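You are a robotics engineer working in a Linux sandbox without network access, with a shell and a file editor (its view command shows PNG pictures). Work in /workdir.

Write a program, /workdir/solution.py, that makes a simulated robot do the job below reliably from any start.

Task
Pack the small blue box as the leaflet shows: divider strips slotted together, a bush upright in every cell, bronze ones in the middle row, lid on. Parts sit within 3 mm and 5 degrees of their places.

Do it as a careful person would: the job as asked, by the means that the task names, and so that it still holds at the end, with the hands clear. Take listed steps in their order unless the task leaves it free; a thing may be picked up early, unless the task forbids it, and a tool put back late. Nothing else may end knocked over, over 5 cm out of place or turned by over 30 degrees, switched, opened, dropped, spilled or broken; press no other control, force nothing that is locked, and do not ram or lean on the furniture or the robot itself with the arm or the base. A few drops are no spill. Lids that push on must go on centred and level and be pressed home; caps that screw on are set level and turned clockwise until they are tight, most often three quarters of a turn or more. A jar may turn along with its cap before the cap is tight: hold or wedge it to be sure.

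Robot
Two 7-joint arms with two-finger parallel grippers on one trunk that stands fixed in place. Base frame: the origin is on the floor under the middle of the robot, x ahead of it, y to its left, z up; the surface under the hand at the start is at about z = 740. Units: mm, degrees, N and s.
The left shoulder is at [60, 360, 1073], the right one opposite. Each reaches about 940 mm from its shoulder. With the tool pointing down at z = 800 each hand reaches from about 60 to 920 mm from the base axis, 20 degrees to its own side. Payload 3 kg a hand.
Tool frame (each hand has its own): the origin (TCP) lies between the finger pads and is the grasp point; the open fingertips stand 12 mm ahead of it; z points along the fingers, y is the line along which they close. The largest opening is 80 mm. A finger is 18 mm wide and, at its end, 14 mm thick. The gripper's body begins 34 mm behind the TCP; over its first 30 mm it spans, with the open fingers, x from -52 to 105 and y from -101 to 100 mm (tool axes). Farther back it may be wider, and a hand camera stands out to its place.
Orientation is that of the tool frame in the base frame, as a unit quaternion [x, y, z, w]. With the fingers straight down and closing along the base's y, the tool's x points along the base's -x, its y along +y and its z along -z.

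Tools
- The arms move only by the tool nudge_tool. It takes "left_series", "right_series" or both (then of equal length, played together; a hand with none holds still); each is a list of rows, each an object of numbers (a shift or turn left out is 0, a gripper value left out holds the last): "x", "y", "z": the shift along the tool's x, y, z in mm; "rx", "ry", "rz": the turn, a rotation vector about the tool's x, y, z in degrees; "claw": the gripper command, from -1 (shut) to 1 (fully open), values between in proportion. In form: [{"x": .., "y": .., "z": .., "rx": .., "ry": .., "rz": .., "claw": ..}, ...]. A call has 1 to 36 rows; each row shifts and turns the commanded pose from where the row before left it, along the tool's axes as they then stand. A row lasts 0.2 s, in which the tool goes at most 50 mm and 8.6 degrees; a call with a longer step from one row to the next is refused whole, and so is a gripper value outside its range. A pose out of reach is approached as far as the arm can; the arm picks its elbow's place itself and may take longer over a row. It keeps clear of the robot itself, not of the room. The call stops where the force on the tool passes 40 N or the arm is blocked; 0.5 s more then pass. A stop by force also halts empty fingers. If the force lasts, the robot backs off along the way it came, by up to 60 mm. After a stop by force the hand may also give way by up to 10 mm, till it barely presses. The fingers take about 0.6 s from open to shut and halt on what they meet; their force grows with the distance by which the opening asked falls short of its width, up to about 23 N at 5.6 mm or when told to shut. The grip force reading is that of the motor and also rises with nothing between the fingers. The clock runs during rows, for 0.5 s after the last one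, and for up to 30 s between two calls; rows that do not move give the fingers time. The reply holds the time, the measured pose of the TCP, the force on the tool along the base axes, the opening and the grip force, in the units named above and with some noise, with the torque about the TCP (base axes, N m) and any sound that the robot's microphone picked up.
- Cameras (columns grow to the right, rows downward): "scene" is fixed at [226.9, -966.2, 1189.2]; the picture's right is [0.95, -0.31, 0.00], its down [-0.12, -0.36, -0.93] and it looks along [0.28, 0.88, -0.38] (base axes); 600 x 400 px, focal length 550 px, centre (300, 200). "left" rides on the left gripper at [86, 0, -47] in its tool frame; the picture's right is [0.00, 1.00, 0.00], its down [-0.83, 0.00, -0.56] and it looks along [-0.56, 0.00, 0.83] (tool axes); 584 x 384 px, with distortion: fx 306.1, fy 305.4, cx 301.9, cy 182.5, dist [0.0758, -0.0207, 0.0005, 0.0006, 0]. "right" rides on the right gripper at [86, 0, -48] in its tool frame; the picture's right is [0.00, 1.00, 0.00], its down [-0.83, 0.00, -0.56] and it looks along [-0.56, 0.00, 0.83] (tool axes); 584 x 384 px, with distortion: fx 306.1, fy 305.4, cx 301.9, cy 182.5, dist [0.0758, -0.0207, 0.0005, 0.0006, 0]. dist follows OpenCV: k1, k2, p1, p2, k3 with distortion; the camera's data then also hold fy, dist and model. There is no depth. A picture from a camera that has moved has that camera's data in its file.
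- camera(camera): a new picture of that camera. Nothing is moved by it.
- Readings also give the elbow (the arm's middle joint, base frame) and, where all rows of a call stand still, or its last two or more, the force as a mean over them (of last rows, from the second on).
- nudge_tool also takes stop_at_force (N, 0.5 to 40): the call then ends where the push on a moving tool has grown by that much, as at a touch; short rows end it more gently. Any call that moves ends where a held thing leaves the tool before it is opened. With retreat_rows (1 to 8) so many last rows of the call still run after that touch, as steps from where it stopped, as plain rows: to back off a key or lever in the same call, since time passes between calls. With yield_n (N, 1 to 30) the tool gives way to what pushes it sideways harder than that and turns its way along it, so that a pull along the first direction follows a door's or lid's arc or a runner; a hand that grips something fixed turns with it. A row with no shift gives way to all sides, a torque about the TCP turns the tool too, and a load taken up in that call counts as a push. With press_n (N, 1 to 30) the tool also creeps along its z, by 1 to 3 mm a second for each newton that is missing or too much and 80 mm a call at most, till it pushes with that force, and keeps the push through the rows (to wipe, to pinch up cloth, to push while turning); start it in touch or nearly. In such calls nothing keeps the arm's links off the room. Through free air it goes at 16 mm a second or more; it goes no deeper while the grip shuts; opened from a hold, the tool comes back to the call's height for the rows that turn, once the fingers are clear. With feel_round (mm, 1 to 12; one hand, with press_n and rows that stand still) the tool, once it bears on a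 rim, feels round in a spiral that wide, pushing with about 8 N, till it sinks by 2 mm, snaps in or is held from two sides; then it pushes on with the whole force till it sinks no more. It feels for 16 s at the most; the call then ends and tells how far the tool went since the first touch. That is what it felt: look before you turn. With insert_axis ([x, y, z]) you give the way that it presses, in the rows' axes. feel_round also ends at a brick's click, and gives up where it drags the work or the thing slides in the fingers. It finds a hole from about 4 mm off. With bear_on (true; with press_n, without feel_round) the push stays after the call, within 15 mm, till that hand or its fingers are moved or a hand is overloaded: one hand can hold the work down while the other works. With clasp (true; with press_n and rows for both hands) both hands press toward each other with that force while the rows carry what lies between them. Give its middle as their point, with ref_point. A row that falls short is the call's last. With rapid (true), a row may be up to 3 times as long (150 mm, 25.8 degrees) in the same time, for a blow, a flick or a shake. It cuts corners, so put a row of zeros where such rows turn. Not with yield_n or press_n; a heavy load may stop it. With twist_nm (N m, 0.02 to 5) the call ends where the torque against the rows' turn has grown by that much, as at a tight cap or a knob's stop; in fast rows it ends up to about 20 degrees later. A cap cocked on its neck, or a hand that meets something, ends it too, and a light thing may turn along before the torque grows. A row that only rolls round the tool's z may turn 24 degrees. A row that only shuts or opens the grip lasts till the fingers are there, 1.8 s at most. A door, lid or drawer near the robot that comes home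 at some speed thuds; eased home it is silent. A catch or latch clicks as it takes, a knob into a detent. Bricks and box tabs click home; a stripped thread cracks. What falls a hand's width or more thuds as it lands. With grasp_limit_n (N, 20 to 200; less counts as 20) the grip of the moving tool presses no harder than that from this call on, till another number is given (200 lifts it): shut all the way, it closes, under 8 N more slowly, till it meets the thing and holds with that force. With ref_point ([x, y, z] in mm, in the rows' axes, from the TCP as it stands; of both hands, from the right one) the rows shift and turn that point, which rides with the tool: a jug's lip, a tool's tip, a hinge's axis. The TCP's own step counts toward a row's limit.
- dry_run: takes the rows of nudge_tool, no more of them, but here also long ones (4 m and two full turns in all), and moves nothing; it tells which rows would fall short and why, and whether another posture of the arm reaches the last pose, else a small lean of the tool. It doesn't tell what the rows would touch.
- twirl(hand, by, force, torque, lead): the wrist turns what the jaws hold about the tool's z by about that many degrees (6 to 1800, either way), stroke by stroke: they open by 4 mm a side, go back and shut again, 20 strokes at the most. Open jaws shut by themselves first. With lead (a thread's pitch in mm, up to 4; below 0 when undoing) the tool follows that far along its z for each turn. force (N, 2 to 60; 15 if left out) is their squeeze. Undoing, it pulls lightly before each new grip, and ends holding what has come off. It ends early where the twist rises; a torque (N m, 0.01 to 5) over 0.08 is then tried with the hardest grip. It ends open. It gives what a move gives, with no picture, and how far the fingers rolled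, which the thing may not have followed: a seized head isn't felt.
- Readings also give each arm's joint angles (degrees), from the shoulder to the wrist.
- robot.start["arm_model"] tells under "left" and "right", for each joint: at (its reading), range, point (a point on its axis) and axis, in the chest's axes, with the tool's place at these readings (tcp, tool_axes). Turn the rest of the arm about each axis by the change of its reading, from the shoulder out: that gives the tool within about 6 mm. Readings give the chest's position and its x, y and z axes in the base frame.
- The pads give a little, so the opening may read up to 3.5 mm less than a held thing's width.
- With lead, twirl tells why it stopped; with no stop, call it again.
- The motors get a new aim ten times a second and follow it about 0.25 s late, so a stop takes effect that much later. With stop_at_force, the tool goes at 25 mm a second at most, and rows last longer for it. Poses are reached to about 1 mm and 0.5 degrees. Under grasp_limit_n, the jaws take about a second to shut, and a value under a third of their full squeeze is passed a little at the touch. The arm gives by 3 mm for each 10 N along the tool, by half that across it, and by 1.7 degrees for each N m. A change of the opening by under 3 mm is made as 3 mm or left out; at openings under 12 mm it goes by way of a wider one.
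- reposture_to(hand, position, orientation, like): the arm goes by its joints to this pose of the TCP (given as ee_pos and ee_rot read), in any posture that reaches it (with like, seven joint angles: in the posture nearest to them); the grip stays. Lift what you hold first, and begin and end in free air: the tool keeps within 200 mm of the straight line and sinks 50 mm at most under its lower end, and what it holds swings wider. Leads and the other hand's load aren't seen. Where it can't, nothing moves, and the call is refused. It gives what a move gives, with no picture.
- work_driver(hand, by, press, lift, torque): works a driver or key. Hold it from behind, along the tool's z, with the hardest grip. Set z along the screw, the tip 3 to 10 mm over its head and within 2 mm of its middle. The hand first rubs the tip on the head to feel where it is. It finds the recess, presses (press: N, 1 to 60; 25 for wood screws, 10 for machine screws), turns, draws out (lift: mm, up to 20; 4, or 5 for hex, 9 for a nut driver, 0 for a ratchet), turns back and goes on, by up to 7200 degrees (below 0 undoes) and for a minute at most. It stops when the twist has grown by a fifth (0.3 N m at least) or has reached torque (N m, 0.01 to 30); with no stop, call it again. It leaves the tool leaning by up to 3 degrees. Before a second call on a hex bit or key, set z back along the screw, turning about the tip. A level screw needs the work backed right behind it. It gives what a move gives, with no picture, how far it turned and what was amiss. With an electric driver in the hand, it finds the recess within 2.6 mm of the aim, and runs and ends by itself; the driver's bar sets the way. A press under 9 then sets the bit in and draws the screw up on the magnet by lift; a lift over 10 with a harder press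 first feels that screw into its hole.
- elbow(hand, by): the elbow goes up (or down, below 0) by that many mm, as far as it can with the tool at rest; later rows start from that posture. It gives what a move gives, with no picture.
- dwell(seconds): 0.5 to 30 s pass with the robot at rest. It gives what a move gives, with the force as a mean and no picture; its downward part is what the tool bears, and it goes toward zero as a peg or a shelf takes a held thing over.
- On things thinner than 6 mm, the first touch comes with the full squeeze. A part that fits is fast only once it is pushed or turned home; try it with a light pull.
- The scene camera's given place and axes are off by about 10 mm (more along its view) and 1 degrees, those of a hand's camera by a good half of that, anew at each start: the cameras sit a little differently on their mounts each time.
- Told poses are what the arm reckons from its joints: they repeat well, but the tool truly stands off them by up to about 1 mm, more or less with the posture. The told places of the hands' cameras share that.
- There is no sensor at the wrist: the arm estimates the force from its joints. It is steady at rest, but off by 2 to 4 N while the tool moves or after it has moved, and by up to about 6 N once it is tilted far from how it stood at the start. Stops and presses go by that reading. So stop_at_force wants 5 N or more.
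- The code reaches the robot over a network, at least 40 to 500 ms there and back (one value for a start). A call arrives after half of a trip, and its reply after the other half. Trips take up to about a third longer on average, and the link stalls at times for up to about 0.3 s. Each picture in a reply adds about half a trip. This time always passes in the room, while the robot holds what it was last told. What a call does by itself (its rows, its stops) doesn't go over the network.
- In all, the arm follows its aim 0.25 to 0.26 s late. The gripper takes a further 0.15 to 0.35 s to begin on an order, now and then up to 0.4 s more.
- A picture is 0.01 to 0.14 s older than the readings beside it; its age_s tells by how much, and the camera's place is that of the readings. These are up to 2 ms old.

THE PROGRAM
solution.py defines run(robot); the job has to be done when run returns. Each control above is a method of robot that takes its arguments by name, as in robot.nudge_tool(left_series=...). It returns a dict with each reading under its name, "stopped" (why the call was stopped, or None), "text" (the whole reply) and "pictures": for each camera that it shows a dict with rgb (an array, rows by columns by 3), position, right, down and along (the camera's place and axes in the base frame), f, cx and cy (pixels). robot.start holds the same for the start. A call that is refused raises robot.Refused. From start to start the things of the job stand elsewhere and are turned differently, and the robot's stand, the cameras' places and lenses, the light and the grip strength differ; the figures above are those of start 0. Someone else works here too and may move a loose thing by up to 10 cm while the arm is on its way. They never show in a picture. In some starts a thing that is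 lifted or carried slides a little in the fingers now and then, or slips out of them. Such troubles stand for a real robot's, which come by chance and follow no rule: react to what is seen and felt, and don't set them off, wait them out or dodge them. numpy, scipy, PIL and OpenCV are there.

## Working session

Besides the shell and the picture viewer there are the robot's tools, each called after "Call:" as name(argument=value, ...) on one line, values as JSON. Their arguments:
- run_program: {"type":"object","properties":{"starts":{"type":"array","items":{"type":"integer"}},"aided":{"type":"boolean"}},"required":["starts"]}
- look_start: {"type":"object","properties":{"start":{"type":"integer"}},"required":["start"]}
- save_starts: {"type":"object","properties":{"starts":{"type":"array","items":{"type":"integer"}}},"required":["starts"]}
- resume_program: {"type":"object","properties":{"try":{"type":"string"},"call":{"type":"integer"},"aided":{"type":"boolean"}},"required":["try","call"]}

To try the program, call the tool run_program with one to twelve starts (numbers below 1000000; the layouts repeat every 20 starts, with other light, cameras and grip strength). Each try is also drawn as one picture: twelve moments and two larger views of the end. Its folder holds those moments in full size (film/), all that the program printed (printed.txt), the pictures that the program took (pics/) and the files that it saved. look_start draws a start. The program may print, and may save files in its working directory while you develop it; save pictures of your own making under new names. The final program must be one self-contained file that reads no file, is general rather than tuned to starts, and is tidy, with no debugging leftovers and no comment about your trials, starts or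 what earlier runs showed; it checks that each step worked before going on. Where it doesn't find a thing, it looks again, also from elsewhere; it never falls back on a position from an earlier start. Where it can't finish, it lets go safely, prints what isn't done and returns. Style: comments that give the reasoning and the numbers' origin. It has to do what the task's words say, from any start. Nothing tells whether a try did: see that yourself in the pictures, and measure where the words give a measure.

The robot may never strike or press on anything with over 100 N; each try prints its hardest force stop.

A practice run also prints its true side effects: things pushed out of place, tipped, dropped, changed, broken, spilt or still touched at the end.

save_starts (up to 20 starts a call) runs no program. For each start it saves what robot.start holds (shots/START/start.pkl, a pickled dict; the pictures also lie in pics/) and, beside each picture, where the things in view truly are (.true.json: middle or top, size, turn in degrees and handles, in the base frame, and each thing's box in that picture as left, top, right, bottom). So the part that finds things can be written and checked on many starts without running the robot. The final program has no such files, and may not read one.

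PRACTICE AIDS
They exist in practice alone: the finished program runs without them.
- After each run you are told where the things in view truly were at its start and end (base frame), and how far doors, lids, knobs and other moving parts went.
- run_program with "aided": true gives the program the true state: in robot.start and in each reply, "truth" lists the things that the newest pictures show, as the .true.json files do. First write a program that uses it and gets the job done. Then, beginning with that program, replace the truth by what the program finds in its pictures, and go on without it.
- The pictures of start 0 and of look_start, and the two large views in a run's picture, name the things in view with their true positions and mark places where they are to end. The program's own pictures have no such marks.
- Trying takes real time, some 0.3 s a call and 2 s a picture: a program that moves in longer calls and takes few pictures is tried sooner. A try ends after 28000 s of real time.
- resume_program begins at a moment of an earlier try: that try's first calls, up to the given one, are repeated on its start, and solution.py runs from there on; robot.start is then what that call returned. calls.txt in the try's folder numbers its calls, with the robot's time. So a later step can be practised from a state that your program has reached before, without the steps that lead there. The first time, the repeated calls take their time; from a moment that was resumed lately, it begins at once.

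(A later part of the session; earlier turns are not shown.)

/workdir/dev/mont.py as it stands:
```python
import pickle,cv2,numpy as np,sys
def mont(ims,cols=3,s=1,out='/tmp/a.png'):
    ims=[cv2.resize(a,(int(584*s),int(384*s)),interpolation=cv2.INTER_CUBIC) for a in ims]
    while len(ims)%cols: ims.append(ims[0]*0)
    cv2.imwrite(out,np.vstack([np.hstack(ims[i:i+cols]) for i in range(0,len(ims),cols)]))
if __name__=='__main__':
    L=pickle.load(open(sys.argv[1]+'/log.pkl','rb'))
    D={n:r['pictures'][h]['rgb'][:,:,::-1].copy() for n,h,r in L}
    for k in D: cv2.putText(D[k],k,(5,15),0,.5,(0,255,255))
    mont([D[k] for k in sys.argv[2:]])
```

Call:
run_program(starts=[0,1,3,5,8,10], aided=true)

```text
start 0: the program ran to its end; ended at 71 s after 40 calls; force stops 0; side effects: none; picture: runs/004_start0/film.png
truly, at the start (base frame, mm): small transit box middle [541.0, 18.0, 763.0], turned -89.0 degrees; long divider strip middle [440.0, 223.0, 762.0], turned -67.0 degrees; long divider strip middle [467.0, 235.0, 762.0], turned -67.0 degrees; short divider strip middle [357.0, 189.0, 762.0], turned -67.0 degrees; short divider strip middle [384.0, 200.0, 762.0], turned -67.0 degrees; short divider strip middle [412.0, 212.0, 762.0], turned -67.0 degrees; steel bush middle [526.0, -200.0, 760.0], turned -59.0 degrees; steel bush middle [417.0, -381.0, 760.0], turned 4.0 degrees; steel bush middle [413.0, -194.0, 760.0], turned -78.0 degrees; steel bush middle [366.0, -302.0, 760.0], turned 67.0 degrees; bronze bush middle [648.0, -426.0, 760.0], turned -71.0 degrees; bronze bush middle [646.0, -488.0, 760.0], turned 110.0 degrees; bronze bush middle [504.0, -449.0, 760.0], turned 62.0 degrees; bronze bush middle [612.0, -186.0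, 760.0], turned -92.0 degrees; steel bush middle [687.0, -236.0, 760.0], turned 94.0 degrees; steel bush middle [684.0, -170.0, 760.0], turned 7.0 degrees
truly, at the end (base frame, mm): small transit box middle [541.0, 18.0, 763.0], turned -89.0 degrees; long divider strip middle [440.0, 223.0, 762.0], turned -67.0 degrees; long divider strip middle [467.0, 235.0, 762.0], turned -67.0 degrees; short divider strip middle [357.0, 189.0, 762.0], turned -67.0 degrees; short divider strip middle [384.0, 200.0, 762.0], turned -67.0 degrees; short divider strip middle [412.0, 212.0, 762.0], turned -67.0 degrees; steel bush middle [526.0, -200.0, 760.0], turned -59.0 degrees; steel bush middle [417.0, -381.0, 760.0], turned 4.0 degrees; steel bush middle [413.0, -194.0, 760.0], turned -78.0 degrees; steel bush middle [366.0, -302.0, 760.0], turned 67.0 degrees; bronze bush middle [648.0, -426.0, 760.0], turned -71.0 degrees; bronze bush middle [646.0, -488.0, 760.0], turned 110.0 degrees; bronze bush middle [504.0, -449.0, 760.0], turned 62.0 degrees; bronze bush middle [612.0, -186.0, 760.0], turned -92.0 degrees; steel bush middle [687.0, -236.0, 760.0], turned 94.0 degrees; steel bush middle [684.0, -170.0, 760.0], turned 7.0 degrees
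0.09 -0.04 -0.14] None 2.7 F [-0.4, -1.2, 1.4] w 80.0 0.1
left go [ 700.  330. 1030.] err [ 0.1  0.  -0.5] [0.08 0.17 0.24] None 5.9 F [-0.8, 0.4, 1.4] w 80.0 0.1
right go [ 430. -400. 1030.] err [-0.5 -0.7  0. ] [0.09 0.07 0.14] None 8.5 F [1.5, 0.0, -0.2] w 80.0 0.0
right go [ 700. -400. 1030.] err [0.  1.2 0.1] [-0.34 -0.07 -0.04] None 11.7 F [0.1, 0.9, 0.9] w 80.0 0.0
left go [ 700.   90. 1030.] err [ 0.6 -0.1  0.2] [ 0.   -0.07  0.  ] None 14.7 F [2.0, -0.3, 1.0] w 80.0 0.0
left go [ 430.   90. 1030.] err [ 0.1 -0.7 -0.1] [ 0.19 -0.29 -0.31] None 17.9 F [1.3, -1.5, -0.3] w 80.0 0.0
left go [ 430.  400. 1030.] err [ 1.5  0.  -0.7] [-0.11  0.34  0.46] None 21.2 F [0.2, -1.0, 0.9] w 80.0 0.2
right go [ 700. -130. 1030.] err [-0.9 -0.3 -0.7] [0.34 0.06 0.04] None 23.9 F [2.6, 0.2, 0.4] w 80.0 0.0
right go [ 430. -130. 1030.] err [ 0.   0.  -0.8] [0.11 0.18 0.02] None 27.1 F [2.3, 0.2, 0.2] w 80.0 0.0
right 524.1439415914882
right go [537.66  21.98 889.63] err [0.84 0.42 1.47] [-0.2  -0.16 -0.1 ] None 30.3 F [0.3, 0.4, 0.8] w 80.0 0.1
right 460.0331669917465
right go [498.   18.  901.1] err [-0.   0.1  0. ] [-0.22  0.07  0.14] None 33.5 F [1.3, 0.6, 0.6] w 80.0 0.0
right 634.0468250542298
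right go [563.27  40.27 913.84] err [-0.37 -0.07 -0.64] [-0.19 -0.15 -0.3 ] None 36.7 F [-0.2, -0.2, -1.2] w 80.0 0.1
right 523.5725594302311
right go [543.6   13.5  889.63] err [-0.1  -0.3   0.27] [-0.08  0.31  0.1 ] None 40.5 F [1.9, 0.1, 0.4] w 80.0 0.0
right go [ 430. -400. 1030.] err [0.  0.2 0.2] [-0.23 -0.23  0.23] None 45.3 F [0.2, 0.9, 0.7] w 80.0 0.0
left 502.35368305073456
left go [537.66  14.02 889.63] err [ 1.14 -0.12  0.87] [-0.1  -0.05 -0.05] None 48.7 F [0.4, -0.7, 0.6] w 80.0 0.1
left 435.8793277745944
left go [498.   18.  901.1] err [ 0.1  0.1 -0.3] [ 0.32 -0.17 -0.26] None 51.9 F [-0.9, -0.3, 0.8] w 80.0 0.0
left 611.9384586710037
left go [563.27  -4.27 913.84] err [0.13 0.47 0.46] [-0.06  0.24 -0.22] None 55.1 F [-1.4, -0.3, 1.0] w 80.0 0.1
left 502.27893438574426
left go [543.6   22.5  889.63] err [-0.3  -0.    0.27] [-0.21  0.14  0.16] None 58.9 F [-0.4, 0.1, 2.5] w 80.0 0.0
left go [412.  211.8 880. ] err [ 0.6 -0.1 -0.5] [0.06 0.1  0.16] None 62.1 F [0.5, -0.2, 1.4] w 13.9 0.1
lid [609.47 221.83 760.  ] [168  48  61  18 894]
left go [609.47 221.83 900.  ] err [ 0.43  0.37 -0.5 ] [0.34 0.34 0.11] None 65.7 F [-0.7, 0.2, 0.9] w 29.8 0.0
left go [609.47 221.83 840.  ] err [ 0.53 -0.03 -0.3 ] [-0.41  0.08 -0.16] None 69.9 F [-0.7, 0.0, 1.9] w 29.8 0.1

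start 1: the program ran to its end; ended at 74 s after 40 calls; force stops 0; side effects: none; picture: runs/004_start1/film.png
truly, at the start (base frame, mm): small transit box middle [507.0, -63.0, 763.0], turned 24.0 degrees; long divider strip middle [545.0, 249.0, 762.0], turned -87.0 degrees; long divider strip middle [575.0, 250.0, 762.0], turned -87.0 degrees; short divider strip middle [456.0, 244.0, 762.0], turned -87.0 degrees; short divider strip middle [485.0, 246.0, 762.0], turned -87.0 degrees; short divider strip middle [515.0, 247.0, 762.0], turned -87.0 degrees; steel bush middle [505.0, -412.0, 760.0], turned 83.0 degrees; steel bush middle [546.0, -265.0, 760.0], turned -11.0 degrees; steel bush middle [485.0, -349.0, 760.0], turned 126.0 degrees; steel bush middle [642.0, -268.0, 760.0], turned 131.0 degrees; bronze bush middle [626.0, -466.0, 760.0], turned 44.0 degrees; bronze bush middle [719.0, -349.0, 760.0], turned -97.0 degrees; bronze bush middle [703.0, -23.0, 760.0], turned -63.0 degrees; bronze bush middle [663.0, -360.0, 760.0], turned -8.0 degrees; steel bush middle [487.0, -508.0, 760.0], turned 17.0 degrees; steel bush middle [741.0, -290.0, 760.0], turned -63.0 degrees
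truly, at the end (base frame, mm): small transit box middle [507.0, -63.0, 763.0], turned 24.0 degrees; long divider strip middle [545.0, 249.0, 762.0], turned -87.0 degrees; long divider strip middle [575.0, 250.0, 762.0], turned -87.0 degrees; short divider strip middle [456.0, 244.0, 762.0], turned -87.0 degrees; short divider strip middle [485.0, 246.0, 762.0], turned -87.0 degrees; short divider strip middle [515.0, 247.0, 762.0], turned -87.0 degrees; steel bush middle [505.0, -412.0, 760.0], turned 83.0 degrees; steel bush middle [546.0, -265.0, 760.0], turned -11.0 degrees; steel bush middle [485.0, -349.0, 760.0], turned 126.0 degrees; steel bush middle [642.0, -268.0, 760.0], turned 131.0 degrees; bronze bush middle [626.0, -466.0, 760.0], turned 44.0 degrees; bronze bush middle [719.0, -349.0, 760.0], turned -97.0 degrees; bronze bush middle [703.0, -23.0, 760.0], turned -63.0 degrees; bronze bush middle [663.0, -360.0, 760.0], turned -8.0 degrees; steel bush middle [487.0, -508.0, 760.0], turned 17.0 degrees; steel bush middle [741.0, -290.0, 760.0], turned -63.0 degrees
 F [2.9, 2.2, -1.4] w 80.0 0.0
left go [ 700.  330. 1030.] err [-0.5  0.  -0.6] [-0.24 -0.05  0.08] None 5.6 F [1.4, 0.6, -1.2] w 80.0 0.1
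right go [ 430. -400. 1030.] err [-0.2  0.8  0.3] [ 0.25 -0.04 -0.06] None 8.4 F [-1.7, -1.2, -3.0] w 80.0 0.0
right go [ 700. -400. 1030.] err [-0.4 -1.  -0.4] [-0.33  0.06 -0.16] None 11.8 F [-0.8, 0.3, -2.0] w 80.0 0.1
left go [ 700.   90. 1030.] err [1.  0.4 1.2] [ 0.36  0.06 -0.07] None 15.1 F [1.0, 2.0, -1.3] w 80.0 0.1
left go [ 430.   90. 1030.] err [ 0.2 -0.8 -0.1] [-0.22  0.07 -0.05] None 18.5 F [1.9, 1.1, -1.5] w 80.0 0.1
left go [ 430.  400. 1030.] err [-0.3 -0.2 -0.3] [ 0.11  0.23 -0.23] None 21.9 F [1.5, 1.8, -0.7] w 80.0 0.0
right go [ 700. -130. 1030.] err [ 1.  -0.3 -1.2] [-0.03  0.06  0.23] None 24.6 F [-1.4, 0.4, -1.0] w 80.0 0.0
right go [ 430. -130. 1030.] err [-0.4 -0.1  0. ] [ 0.22 -0.04  0.05] None 27.9 F [-1.0, 1.0, -1.1] w 80.0 0.1
right 448.741054884208
right go [503.66 -59.02 889.63] err [ 0.14 -0.08  0.07] [0.   0.   0.05] None 31.2 F [-0.9, 0.1, -1.6] w 80.0 0.1
right 380.9487085024014
right go [464.  -63.  901.1] err [ 0.7 -0.2 -0.2] [ 0.13 -0.29  0.1 ] None 34.5 F [-0.4, 0.4, -2.1] w 80.0 0.0
right 558.2236710649862
right go [529.27 -40.73 913.84] err [0.13 0.43 0.46] [-0.03  0.04 -0.27] None 37.8 F [-1.1, 0.3, -1.9] w 80.0 0.0
right 448.99380995035636
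right go [509.6  -67.5  889.63] err [-0.2  -0.1  -0.53] [-0.04  0.16  0.26] None 41.7 F [-1.0, 1.6, -1.3] w 80.0 0.1
right go [ 430. -400. 1030.] err [ 0.3 -0.7 -1.3] [ 0.   -0.11 -0.23] None 46.8 F [1.1, 1.5, -1.2] w 80.0 0.1
left 528.2777531545685
left go [503.66 -66.98 889.63] err [-0.46  0.28 -0.23] [-0.01 -0.26  0.1 ] None 50.6 F [1.6, 0.5, -0.9] w 80.0 0.0
left 469.26430852891525
left go [464.  -63.  901.1] err [-0.3  0.5  0.5] [-0.01 -0.05 -0.11] None 54.0 F [2.2, 0.2, -0.4] w 80.0 0.1
left 638.3460826989993
left go [529.27 -85.27 913.84] err [-0.07 -0.33 -0.44] [0.11 0.14 0.03] None 57.3 F [2.2, 0.3, -0.4] w 80.0 0.0
left 526.7611947704511
left go [509.6  -58.5  889.63] err [ 0.   -0.7   0.47] [-0.06  0.1   0.1 ] None 61.2 F [1.9, -1.4, -1.1] w 80.0 0.1
left go [515.2 247.2 880. ] err [ 0.8  0.4 -2. ] [-0.07 -0.25  0.08] None 64.6 F [1.7, 0.2, -0.5] w 14.1 0.0
lid [693.73 248.76 760.  ] [202 131  53  17 646]
left go [693.73 248.76 900.  ] err [-0.43  0.44  0.8 ] [0.11 0.34 0.23] None 68.7 F [1.9, 0.8, -0.9] w 30.0 0.1
left go [693.73 248.76 840.  ] err [ 0.77 -0.36 -0.7 ] [-0.16  0.32 -0.49] None 73.0 F [1.1, -0.5, -0.5] w 30.0 0.1

start 3: the program ran to its end; ended at 55 s after 32 calls; force stops 0; side effects: none; picture: runs/004_start3/film.png
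truly, at the start (base frame, mm): small transit box middle [790.0, -103.0, 763.0], turned -86.0 degrees; long divider strip middle [624.0, 178.0, 762.0], turned -88.0 degrees; long divider strip middle [654.0, 179.0, 762.0], turned -88.0 degrees; short divider strip middle [534.0, 175.0, 762.0], turned -88.0 degrees; short divider strip middle [564.0, 176.0, 762.0], turned -88.0 degrees; short divider strip middle [594.0, 177.0, 762.0], turned -88.0 degrees; steel bush middle [666.0, -105.0, 760.0], turned 161.0 degrees; steel bush middle [538.0, -571.0, 760.0], turned 12.0 degrees; steel bush middle [566.0, -11.0, 760.0], turned 49.0 degrees; steel bush middle [842.0, -420.0, 760.0], turned 34.0 degrees; bronze bush middle [690.0, -265.0, 760.0], turned 139.0 degrees; bronze bush middle [700.0, -411.0, 760.0], turned 2.0 degrees; bronze bush middle [543.0, -261.0, 760.0], turned -139.0 degrees; bronze bush middle [617.0, -201.0, 760.0], turned 174.0 degrees; steel bush middle [538.0, -343.0, 760.0], turned -179.0 degrees; steel bush middle [759.0, -520.0, 760.0], turned -57.0 degrees
truly, at the end (base frame, mm): small transit box middle [790.0, -103.0, 763.0], turned -86.0 degrees; long divider strip middle [624.0, 178.0, 762.0], turned -88.0 degrees; long divider strip middle [654.0, 179.0, 762.0], turned -88.0 degrees; short divider strip middle [534.0, 175.0, 762.0], turned -88.0 degrees; short divider strip middle [564.0, 176.0, 762.0], turned -88.0 degrees; short divider strip middle [594.0, 177.0, 762.0], turned -88.0 degrees; steel bush middle [666.0, -105.0, 760.0], turned 161.0 degrees; steel bush middle [538.0, -571.0, 760.0], turned 12.0 degrees; steel bush middle [566.0, -11.0, 760.0], turned 49.0 degrees; steel bush middle [842.0, -420.0, 760.0],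 turned 34.0 degrees; bronze bush middle [690.0, -265.0, 760.0], turned 139.0 degrees; bronze bush middle [700.0, -411.0, 760.0], turned 2.0 degrees; bronze bush middle [543.0, -261.0, 760.0], turned -139.0 degrees; bronze bush middle [617.0, -201.0, 760.0], turned 174.0 degrees; steel bush middle [538.0, -343.0, 760.0], turned -179.0 degrees; steel bush middle [759.0, -520.0, 760.0], turned -57.0 degrees
left go [ 430.  330. 1030.] err [ 0.1  0.1 -0.2] [-0.02 -0.04  0.11] None 2.2 F [-1.2, -0.7, 1.3] w 80.0 0.1
left go [ 700.  330. 1030.] err [ 0.5  0.2 -0.4] [-0.21 -0.05 -0.14] None 5.0 F [-0.1, 0.4, -0.4] w 80.0 0.0
right go [ 430. -400. 1030.] err [-0.9  0.1  0.5] [-0.06 -0.18 -0.25] None 7.7 F [-1.9, -2.1, 0.9] w 80.0 0.0
right go [ 700. -400. 1030.] err [ 0.5 -0.6 -0.6] [0.1  0.17 0.13] None 10.4 F [-1.1, -1.0, 0.2] w 80.0 0.0
left go [ 700.   90. 1030.] err [-0.3  0.1  1.1] [ 0.36  0.17 -0.07] None 13.1 F [1.6, -0.3, 0.2] w 80.0 0.0
left go [ 430.   90. 1030.] err [0.1 1.2 0.2] [-0.05 -0.04  0.22] None 15.8 F [-0.2, -1.6, -1.2] w 80.0 0.0
left go [ 430.  400. 1030.] err [-0.3 -0.1  0.2] [ 0.   -0.11  0.  ] None 18.8 F [2.0, 0.1, -1.4] w 80.0 0.1
right go [ 700. -130. 1030.] err [-0.1  0.3 -0.5] [-0.01  0.17  0.11] None 21.2 F [-1.6, -1.6, -0.2] w 80.0 0.1
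right go [ 430. -130. 1030.] err [ 0.1 -1.  -0.8] [-0.14 -0.4   0.09] None 23.9 F [2.1, -2.0, 0.6] w 80.0 0.0
right 684.5112702484874
right go [786.66 -99.02 889.63] err [-0.56  1.02 -0.63] [ 0.15  0.06 -0.46] None 27.3 F [-1.0, -0.4, 1.5] w 80.0 0.0
right 607.1656247976011
right go [ 747.  -103.   901.1] err [ 0.3  0.7 -0.6] [-0.22  0.07  0.14] None 30.0 F [0.4, -0.9, -0.4] w 80.0 0.2
right 786.3148549960017
right 687.2981481818904
right go [ 792.6  -107.5   889.63] err [-0.5  -0.1   0.07] [-0.14  0.21  0.16] None 34.5 F [-1.6, -0.5, 0.8] w 80.0 0.1
right go [ 430. -400. 1030.] err [ 0.4 -0.3  0.1] [ 0.   -0.11 -0.11] None 38.8 F [-0.2, -1.2, -0.3] w 80.0 0.1
left 776.133297277984
left 706.5756526605376
left go [ 747.  -103.   901.1] err [-0.1  0.9 -1.1] [-0.34 -0.06  0.04] None 43.2 F [0.2, -1.9, -1.2] w 80.0 0.0
left 884.0088681619088
left 776.6060476912328
left go [594. 177. 880.] err [ 0.1  0.1 -0.8] [0.16 0.   0.06] None 46.9 F [1.7, -1.4, -0.2] w 13.8 0.1
lid [788.85 149.16 760.  ] [124 204  55  20 788]
left go [788.85 149.16 900.  ] err [-0.25  0.24  0.7 ] [ 0.11  0.   -0.11] None 50.7 F [0.7, 0.1, 0.6] w 29.8 0.0
left go [788.85 149.16 840.  ] err [ 0.25  0.64 -1.  ] [-0.    0.16 -0.08] None 54.4 F [2.4, 1.2, -0.4] w 29.8 0.0

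start 5: the program ran to its end; ended at 61 s after 34 calls; force stops 0; side effects: none; picture: runs/004_start5/film.png
truly, at the start (base frame, mm): small transit box middle [647.0, 52.0, 763.0], turned 7.0 degrees; long divider strip middle [635.0, 266.0, 762.0], turned -99.0 degrees; long divider strip middle [665.0, 261.0, 762.0], turned -99.0 degrees; short divider strip middle [547.0, 280.0, 762.0], turned -99.0 degrees; short divider strip middle [576.0, 275.0, 762.0], turned -99.0 degrees; short divider strip middle [606.0, 270.0, 762.0], turned -99.0 degrees; steel bush middle [573.0, -96.0, 760.0], turned 63.0 degrees; steel bush middle [696.0, -283.0, 760.0], turned -92.0 degrees; steel bush middle [547.0, -269.0, 760.0], turned -77.0 degrees; steel bush middle [768.0, -440.0, 760.0], turned 2.0 degrees; bronze bush middle [643.0, -222.0, 760.0], turned 73.0 degrees; bronze bush middle [741.0, -158.0, 760.0], turned 47.0 degrees; bronze bush middle [573.0, -210.0, 760.0], turned -179.0 degrees; bronze bush middle [695.0, -413.0, 760.0], turned -6.0 degrees; steel bush middle [570.0, -350.0, 760.0], turned -148.0 degrees; steel bush middle [885.0, -326.0, 760.0], turned -87.0 degrees
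truly, at the end (base frame, mm): small transit box middle [647.0, 52.0, 763.0], turned 7.0 degrees; long divider strip middle [635.0, 266.0, 762.0], turned -99.0 degrees; long divider strip middle [665.0, 261.0, 762.0], turned -99.0 degrees; short divider strip middle [547.0, 280.0, 762.0], turned -99.0 degrees; short divider strip middle [576.0, 275.0, 762.0], turned -99.0 degrees; short divider strip middle [606.0, 270.0, 762.0], turned -99.0 degrees; steel bush middle [573.0, -96.0, 760.0], turned 63.0 degrees; steel bush middle [696.0, -283.0, 760.0], turned -92.0 degrees; steel bush middle [547.0, -269.0, 760.0], turned -77.0 degrees; steel bush middle [768.0, -440.0, 760.0], turned 2.0 degrees; bronze bush middle [643.0, -222.0, 760.0], turned 73.0 degrees; bronze bush middle [741.0, -158.0, 760.0], turned 47.0 degrees; bronze bush middle [573.0, -210.0, 760.0], turned -179.0 degrees; bronze bush middle [695.0, -413.0, 760.0], turned -6.0 degrees; steel bush middle [570.0, -350.0, 760.0], turned -148.0 degrees; steel bush middle [885.0, -326.0, 760.0], turned -87.0 degrees
left go [ 430.  330. 1030.] err [-0.1  0.1  0.1] [ 0.06 -0.04  0.25] None 2.5 F [-0.3, 0.9, -0.4] w 79.9 0.1
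left go [ 700.  330. 1030.] err [ 0.3  0.5 -0.3] [-0.2   0.29 -0.26] None 5.7 F [0.3, -0.6, -0.2] w 79.9 0.1
right go [ 430. -400. 1030.] err [-0.8  0.2  0.1] [-0.11  0.07 -0.02] None 8.6 F [-1.1, 0.3, 0.4] w 79.9 0.2
right go [ 700. -400. 1030.] err [ 0.6 -0.2  0.4] [-0.1  -0.18 -0.13] None 11.8 F [-0.4, 0.2, 1.7] w 79.9 0.2
left go [ 700.   90. 1030.] err [0.  0.2 0.5] [0.08 0.17 0.24] None 14.9 F [0.1, 1.1, -1.1] w 79.9 0.1
left go [ 430.   90. 1030.] err [-0.2 -0.2 -1.7] [-0.09 -0.04 -0.14] None 18.0 F [0.0, 1.6, -0.8] w 79.9 0.1
left go [ 430.  400. 1030.] err [-1.  -0.2  0.4] [ 0.    0.   -0.23] None 21.4 F [-0.1, 1.5, -1.3] w 79.9 0.1
right go [ 700. -130. 1030.] err [ 1.   0.1 -0.9] [ 0.1  -0.18  0.13] None 24.0 F [-0.7, -0.6, 0.3] w 79.9 0.0
right go [ 430. -130. 1030.] err [-0.7 -0.4  0.4] [0.22 0.18 0.05] None 27.2 F [-0.5, 1.0, 0.6] w 79.9 0.0
right 629.1713882419161
right go [643.66  55.98 889.63] err [0.54 0.72 1.07] [-0.26 -0.01  0.16] None 30.7 F [0.5, -1.6, 0.1] w 79.9 0.1
right 562.0101042511304
right go [604.   52.  901.1] err [-0.3 -0.2  0.3] [ 0.1   0.41 -0.13] None 33.8 F [0.8, -0.5, 0.9] w 79.9 0.1
right 738.1634526929715
right 629.1598137589092
right go [649.6   47.5  889.63] err [0.2  0.   0.17] [0.41 0.03 0.16] None 38.7 F [-0.8, -0.8, -0.3] w 79.9 0.1
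right go [ 430. -400. 1030.] err [ 0.9 -0.4  1.2] [0.11 0.23 0.  ] None 43.5 F [-0.8, 0.9, 0.7] w 79.9 0.0
left 574.2942834268052
left go [643.66  48.02 889.63] err [-0.16  0.18  0.47] [ 0.3  -0.37  0.31] None 46.9 F [-0.2, 3.0, -0.2] w 79.9 0.0
left 501.6935490390432
left go [604.   52.  901.1] err [ 0.3 -1.   0.6] [-0.01  0.18 -0.11] None 50.0 F [-0.3, 1.2, 0.1] w 79.9 0.0
left 681.1520399574686
left go [669.27  29.73 913.84] err [-0.27 -0.03 -0.34] [ 0.15  0.16 -0.18] None 53.1 F [0.8, 1.9, 0.2] w 79.9 0.1
left 575.6129634541107
left go [649.6   56.5  889.63] err [ 0.4   0.3  -0.03] [-0.2  -0.11  0.25] None 56.8 F [-0.7, 2.5, 0.0] w 79.9 0.1
left go [605.8 270.4 880. ] err [-0.5 -0.1 -0.1] [-0.1  -0.24  0.08] None 59.9 F [1.8, 1.4, 0.6] w 14.2 0.0
lid [877.81 327.98 760.  ] [282 259  31  38 446]

start 8: the program ran to its end; ended at 64 s after 40 calls; force stops 0; side effects: none; picture: runs/004_start8/film.png
truly, at the start (base frame, mm): small transit box middle [531.0, 2.0, 763.0], turned -95.0 degrees; long divider strip middle [445.0, 336.0, 762.0], turned -67.0 degrees; long divider strip middle [473.0, 348.0, 762.0], turned -67.0 degrees; short divider strip middle [363.0, 301.0, 762.0], turned -67.0 degrees; short divider strip middle [390.0, 313.0, 762.0], turned -67.0 degrees; short divider strip middle [418.0, 325.0, 762.0], turned -67.0 degrees; steel bush middle [550.0, -478.0, 760.0], turned 72.0 degrees; steel bush middle [616.0, -145.0, 760.0], turned -83.0 degrees; steel bush middle [494.0, 164.0, 760.0], turned 21.0 degrees; steel bush middle [423.0, 200.0, 760.0], turned 81.0 degrees; bronze bush middle [521.0, -160.0, 760.0], turned -73.0 degrees; bronze bush middle [629.0, -433.0, 760.0], turned 59.0 degrees; bronze bush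 middle [450.0, -169.0, 760.0], turned -52.0 degrees; bronze bush middle [676.0, -296.0, 760.0], turned -99.0 degrees; steel bush middle [333.0, 45.0, 760.0], turned 84.0 degrees; steel bush middle [362.0, -219.0, 760.0], turned 154.0 degrees
truly, at the end (base frame, mm): small transit box middle [531.0, 2.0, 763.0], turned -95.0 degrees; long divider strip middle [445.0, 336.0, 762.0], turned -67.0 degrees; long divider strip middle [473.0, 348.0, 762.0], turned -67.0 degrees; short divider strip middle [363.0, 301.0, 762.0], turned -67.0 degrees; short divider strip middle [390.0, 313.0, 762.0], turned -67.0 degrees; short divider strip middle [418.0, 325.0, 762.0], turned -67.0 degrees; steel bush middle [550.0, -478.0, 760.0], turned 72.0 degrees; steel bush middle [616.0, -145.0, 760.0], turned -83.0 degrees; steel bush middle [494.0, 164.0, 760.0], turned 21.0 degrees; steel bush middle [423.0, 200.0, 760.0], turned 81.0 degrees; bronze bush middle [521.0, -160.0, 760.0], turned -73.0 degrees; bronze bush middle [629.0, -433.0, 760.0], turned 59.0 degrees; bronze bush middle [450.0, -169.0, 760.0], turned -52.0 degrees; bronze bush middle [676.0, -296.0, 760.0], turned -99.0 degrees; steel bush middle [333.0, 45.0, 760.0], turned 84.0 degrees; steel bush middle [362.0, -219.0, 760.0], turned 154.0 degrees
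e 2.2 F [-0.7, -1.4, 1.1] w 80.1 0.1
left go [ 700.  330. 1030.] err [-0.4  0.9 -0.2] [-0.11  0.17 -0.01] None 5.0 F [0.8, -0.9, 0.2] w 80.1 0.1
right go [ 430. -400. 1030.] err [0.3 0.  0.4] [ 0.11 -0.04  0.02] None 7.6 F [0.4, -1.0, 2.0] w 80.1 0.0
right go [ 700. -400. 1030.] err [-0.1  0.  -0.3] [-0.1   0.17 -0.13] None 10.4 F [0.8, -2.0, 0.7] w 80.1 0.0
left go [ 700.   90. 1030.] err [ 0.6 -0.4  0.2] [-0.23  0.17 -0.03] None 13.2 F [0.3, -0.4, -0.4] w 80.1 0.0
left go [ 430.   90. 1030.] err [ 0.1 -0.7 -1. ] [ 0.2  -0.4   0.16] None 16.1 F [2.5, -0.6, 0.9] w 80.1 0.1
left go [ 430.  400. 1030.] err [-1.3 -0.2 -0.3] [0.   0.46 0.  ] None 19.1 F [1.0, -1.2, 1.7] w 80.1 0.0
right go [ 700. -130. 1030.] err [ 1.3  0.1 -0.6] [0.08 0.06 0.24] None 21.6 F [-0.8, -0.7, 1.2] w 80.1 0.0
right go [ 430. -130. 1030.] err [-0.4 -0.4  0. ] [-0.11 -0.18 -0.02] None 24.5 F [0.1, -1.6, 1.9] w 80.1 0.1
right 506.3928639879627
right go [527.66   5.98 889.63] err [ 0.24 -0.18 -0.73] [ 0.26  0.01 -0.46] None 27.3 F [-1.1, -0.9, 0.5] w 80.1 0.0
right 441.7925073584436
right go [488.    2.  901.1] err [-0.   1.2  0.2] [ 0.04 -0.17  0.34] None 30.2 F [-1.6, -0.3, 0.2] w 80.1 0.0
right 616.3021243608827
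right go [553.27  24.27 913.84] err [ 0.03 -0.67  0.06] [-0.24  0.36  0.17] None 33.0 F [0.9, -0.6, 1.7] w 80.1 0.2
right 505.932975490216
right go [533.6   -2.5  889.63] err [-0.5  -0.2  -0.63] [ 0.45 -0.13 -0.25] None 36.5 F [-0.7, -0.6, 0.9] w 80.1 0.0
right go [ 430. -400. 1030.] err [-0.2  0.4  1. ] [0.23 0.   0.23] None 41.1 F [0.2, -1.9, 0.4] w 80.1 0.0
left 503.9387490518527
left go [527.66  -1.98 889.63] err [1.54 0.58 0.17] [ 0.21  0.1  -0.31] None 44.4 F [0.3, -1.0, -0.5] w 80.1 0.1
left 439.0704272700715
left go [488.    2.  901.1] err [ 0.7 -0.3  0.1] [-0.22 -0.06  0.14] None 47.2 F [1.6, 0.7, -0.2] w 80.1 0.1
left 613.8183373635228
left go [553.27 -20.27 913.84] err [-0.27  0.67  0.06] [ 0.3  -0.04 -0.05] None 50.0 F [-0.9, -0.8, 2.0] w 80.1 0.0
left 503.53433496634295
left go [533.6    6.5  889.63] err [ 0.2  -0.4   0.37] [-0.33  0.34  0.16] None 53.5 F [1.9, -0.6, 0.4] w 80.1 0.1
left go [417.8 324.6 880. ] err [-0.6  0.3  0.7] [ 0.03  0.25 -0.1 ] None 56.7 F [1.1, -1.2, -0.1] w 13.6 0.1
lid [633.53 356.2  760.  ] [298  72  55  20 799]
left go [633.53 356.2  900.  ] err [-0.03  0.   -0.3 ] [-0.11  0.23  0.11] None 60.0 F [1.3, 1.1, 0.1] w 29.7 0.0
left go [633.53 356.2  840.  ] err [ 0.37 -0.5  -0.1 ] [ 0.08 -0.41 -0.16] None 63.8 F [1.4, 0.1, 1.6] w 29.7 0.1

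start 10: the program ran to its end; ended at 57 s after 40 calls; force stops 0; side effects: none; picture: runs/004_start10/film.png
truly, at the start (base frame, mm): small transit box middle [482.0, -50.0, 763.0], turned -161.0 degrees; long divider strip middle [448.0, 198.0, 762.0], turned -81.0 degrees; long divider strip middle [478.0, 203.0, 762.0], turned -81.0 degrees; short divider strip middle [359.0, 184.0, 762.0], turned -81.0 degrees; short divider strip middle [389.0, 189.0, 762.0], turned -81.0 degrees; short divider strip middle [418.0, 193.0, 762.0], turned -81.0 degrees; steel bush middle [428.0, -415.0, 760.0], turned 77.0 degrees; steel bush middle [365.0, -322.0, 760.0], turned 20.0 degrees; steel bush middle [338.0, -151.0, 760.0], turned 87.0 degrees; steel bush middle [349.0, -421.0, 760.0], turned -46.0 degrees; bronze bush middle [643.0, -160.0, 760.0], turned -26.0 degrees; bronze bush middle [635.0, -307.0, 760.0], turned 157.0 degrees; bronze bush middle [397.0, -257.0, 760.0], turned 45.0 degrees; bronze bush middle [520.0, -238.0, 760.0], turned 55.0 degrees; steel bush middle [469.0, -352.0, 760.0], turned 176.0 degrees; steel bush middle [430.0, -515.0, 760.0], turned -4.0 degrees
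truly, at the end (base frame, mm): small transit box middle [482.0, -50.0, 763.0], turned -161.0 degrees; long divider strip middle [448.0, 198.0, 762.0], turned -81.0 degrees; long divider strip middle [478.0, 203.0, 762.0], turned -81.0 degrees; short divider strip middle [359.0, 184.0, 762.0], turned -81.0 degrees; short divider strip middle [389.0, 189.0, 762.0], turned -81.0 degrees; short divider strip middle [418.0, 193.0, 762.0], turned -81.0 degrees; steel bush middle [428.0, -415.0, 760.0], turned 77.0 degrees; steel bush middle [365.0, -322.0, 760.0], turned 20.0 degrees; steel bush middle [338.0, -151.0, 760.0], turned 87.0 degrees; steel bush middle [349.0, -421.0, 760.0], turned -46.0 degrees; bronze bush middle [643.0, -160.0, 760.0], turned -26.0 degrees; bronze bush middle [635.0, -307.0, 760.0], turned 157.0 degrees; bronze bush middle [397.0, -257.0, 760.0], turned 45.0 degrees; bronze bush middle [520.0, -238.0, 760.0], turned 55.0 degrees; steel bush middle [469.0, -352.0, 760.0], turned 176.0 degrees; steel bush middle [430.0, -515.0, 760.0], turned -4.0 degrees
 0.06 -0.04  0.25] None 2.8 F [-0.1, 1.7, 2.6] w 80.2 0.1
left go [ 700.  330. 1030.] err [-0.3  0.4 -0.5] [ 0.   -0.07  0.  ] None 5.2 F [0.3, -0.9, 1.7] w 80.2 0.0
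right go [ 430. -400. 1030.] err [-0.2  0.4  0.3] [ 0.   -0.04  0.  ] None 7.0 F [0.7, 0.0, 1.0] w 80.2 0.0
right go [ 700. -400. 1030.] err [ 0.4 -0.3 -0.4] [ 0.01 -0.05 -0.11] None 9.5 F [0.9, 1.0, 0.6] w 80.2 0.1
left go [ 700.   90. 1030.] err [-0.2 -0.6 -0.7] [ 0.   -0.05  0.  ] None 11.9 F [1.6, 0.6, 2.4] w 80.2 0.0
left go [ 430.   90. 1030.] err [0.3 0.6 1.7] [ 0.16  0.18 -0.2 ] None 14.4 F [0.7, 0.2, 2.4] w 80.2 0.0
left go [ 430.  400. 1030.] err [1.4 0.4 1.1] [0.   0.   0.46] None 17.0 F [0.3, 1.3, -0.6] w 80.2 0.1
right go [ 700. -130. 1030.] err [ 0.2 -0.1 -0.5] [ 0.01 -0.05 -0.11] None 19.4 F [0.2, 0.2, -0.6] w 80.2 0.0
right go [ 430. -130. 1030.] err [0.1 0.5 1.2] [0.15 0.07 0.39] None 21.8 F [0.3, 0.9, -2.1] w 80.2 0.0
right 435.9569370531975
right go [478.66 -46.02 889.63] err [-0.56  0.82 -0.13] [-0.01  0.26  0.05] None 24.3 F [1.8, 0.0, -0.3] w 80.2 0.1
right 370.57187336084365
right go [439.  -50.  901.1] err [ 0.1  0.4 -0.3] [-0.23 -0.17  0.02] None 26.7 F [1.5, -0.4, -1.7] w 80.2 0.0
right 546.0600002745908
right go [504.27 -27.73 913.84] err [ 0.63 -0.37 -0.04] [0.03 0.34 0.11] None 29.2 F [-0.2, 0.8, 0.0] w 80.2 0.1
right 435.7218783855631
right go [484.6  -54.5  889.63] err [ 0.3  -0.3   0.17] [ 0.1  -0.06 -0.1 ] None 32.2 F [-0.3, -0.3, -2.1] w 80.2 0.1
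right go [ 430. -400. 1030.] err [0.  0.6 0.3] [ 0.    0.11 -0.11] None 36.5 F [0.6, -0.5, -1.9] w 80.2 0.1
left 501.33253072076684
left go [478.66 -53.98 889.63] err [ 1.24  0.18 -1.43] [ 0.05 -0.1  -0.41] None 39.9 F [0.8, 0.1, 1.7] w 80.2 0.0
left 443.2490623642257
left go [439.  -50.  901.1] err [-0.   0.5  0.4] [0.16 0.18 0.44] None 42.4 F [1.4, 0.2, 1.9] w 80.2 0.0
left 611.4790662129178
left go [504.27 -72.27 913.84] err [ 0.23 -0.93 -0.04] [ 0.    0.09 -0.21] None 44.8 F [0.3, 0.4, 3.5] w 80.2 0.0
left 499.6814414336566
left go [484.6  -45.5  889.63] err [0.2  1.   0.17] [-0.02  0.26  0.1 ] None 47.8 F [0.1, 0.4, 0.9] w 80.2 0.0
left go [418.4 193.4 880. ] err [-0.7 -0.6 -0.4] [ 0.    0.   -0.33] None 50.3 F [-0.3, 0.3, 1.7] w 13.7 0.0
lid [667.35 305.36 760.  ] [257  92  46  42 696]
left go [667.35 305.36 900.  ] err [ 0.45 -0.56  0.  ] [ 0.   -0.11  0.34] None 53.5 F [-0.8, 0.0, 2.0] w 29.6 0.0
left go [667.35 305.36 840.  ] err [-0.35  0.34  0.1 ] [ 0.16  0.   -0.16] None 57.0 F [-0.9, 0.2, 3.9] w 29.6 0.1
```

```bash
cd /workdir; cat > dev/m2.py <<'EOF'
import sys; sys.path.insert(0,'dev')
from mont import *
ims=[]
for s,ks in [(3,['sL1','sL2','sR1','sR2']),(5,['sL1','sL2','sR1','sR3']),(10,['sL0','sL3','sR0','sR1']),(8,['sL3','sR2','lid0','lid1'])]:
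    L=pickle.load(open(f'runs/004_start{s}/log.pkl','rb')); D={n:r['pictures'][h]['rgb'][:,:,::-1].copy() for n,h,r in L}
    ims+=[D[k] for k in ks]
mont(ims,4,.8)
EOF
python3 dev/m2.py
```

```text
(no output)
```

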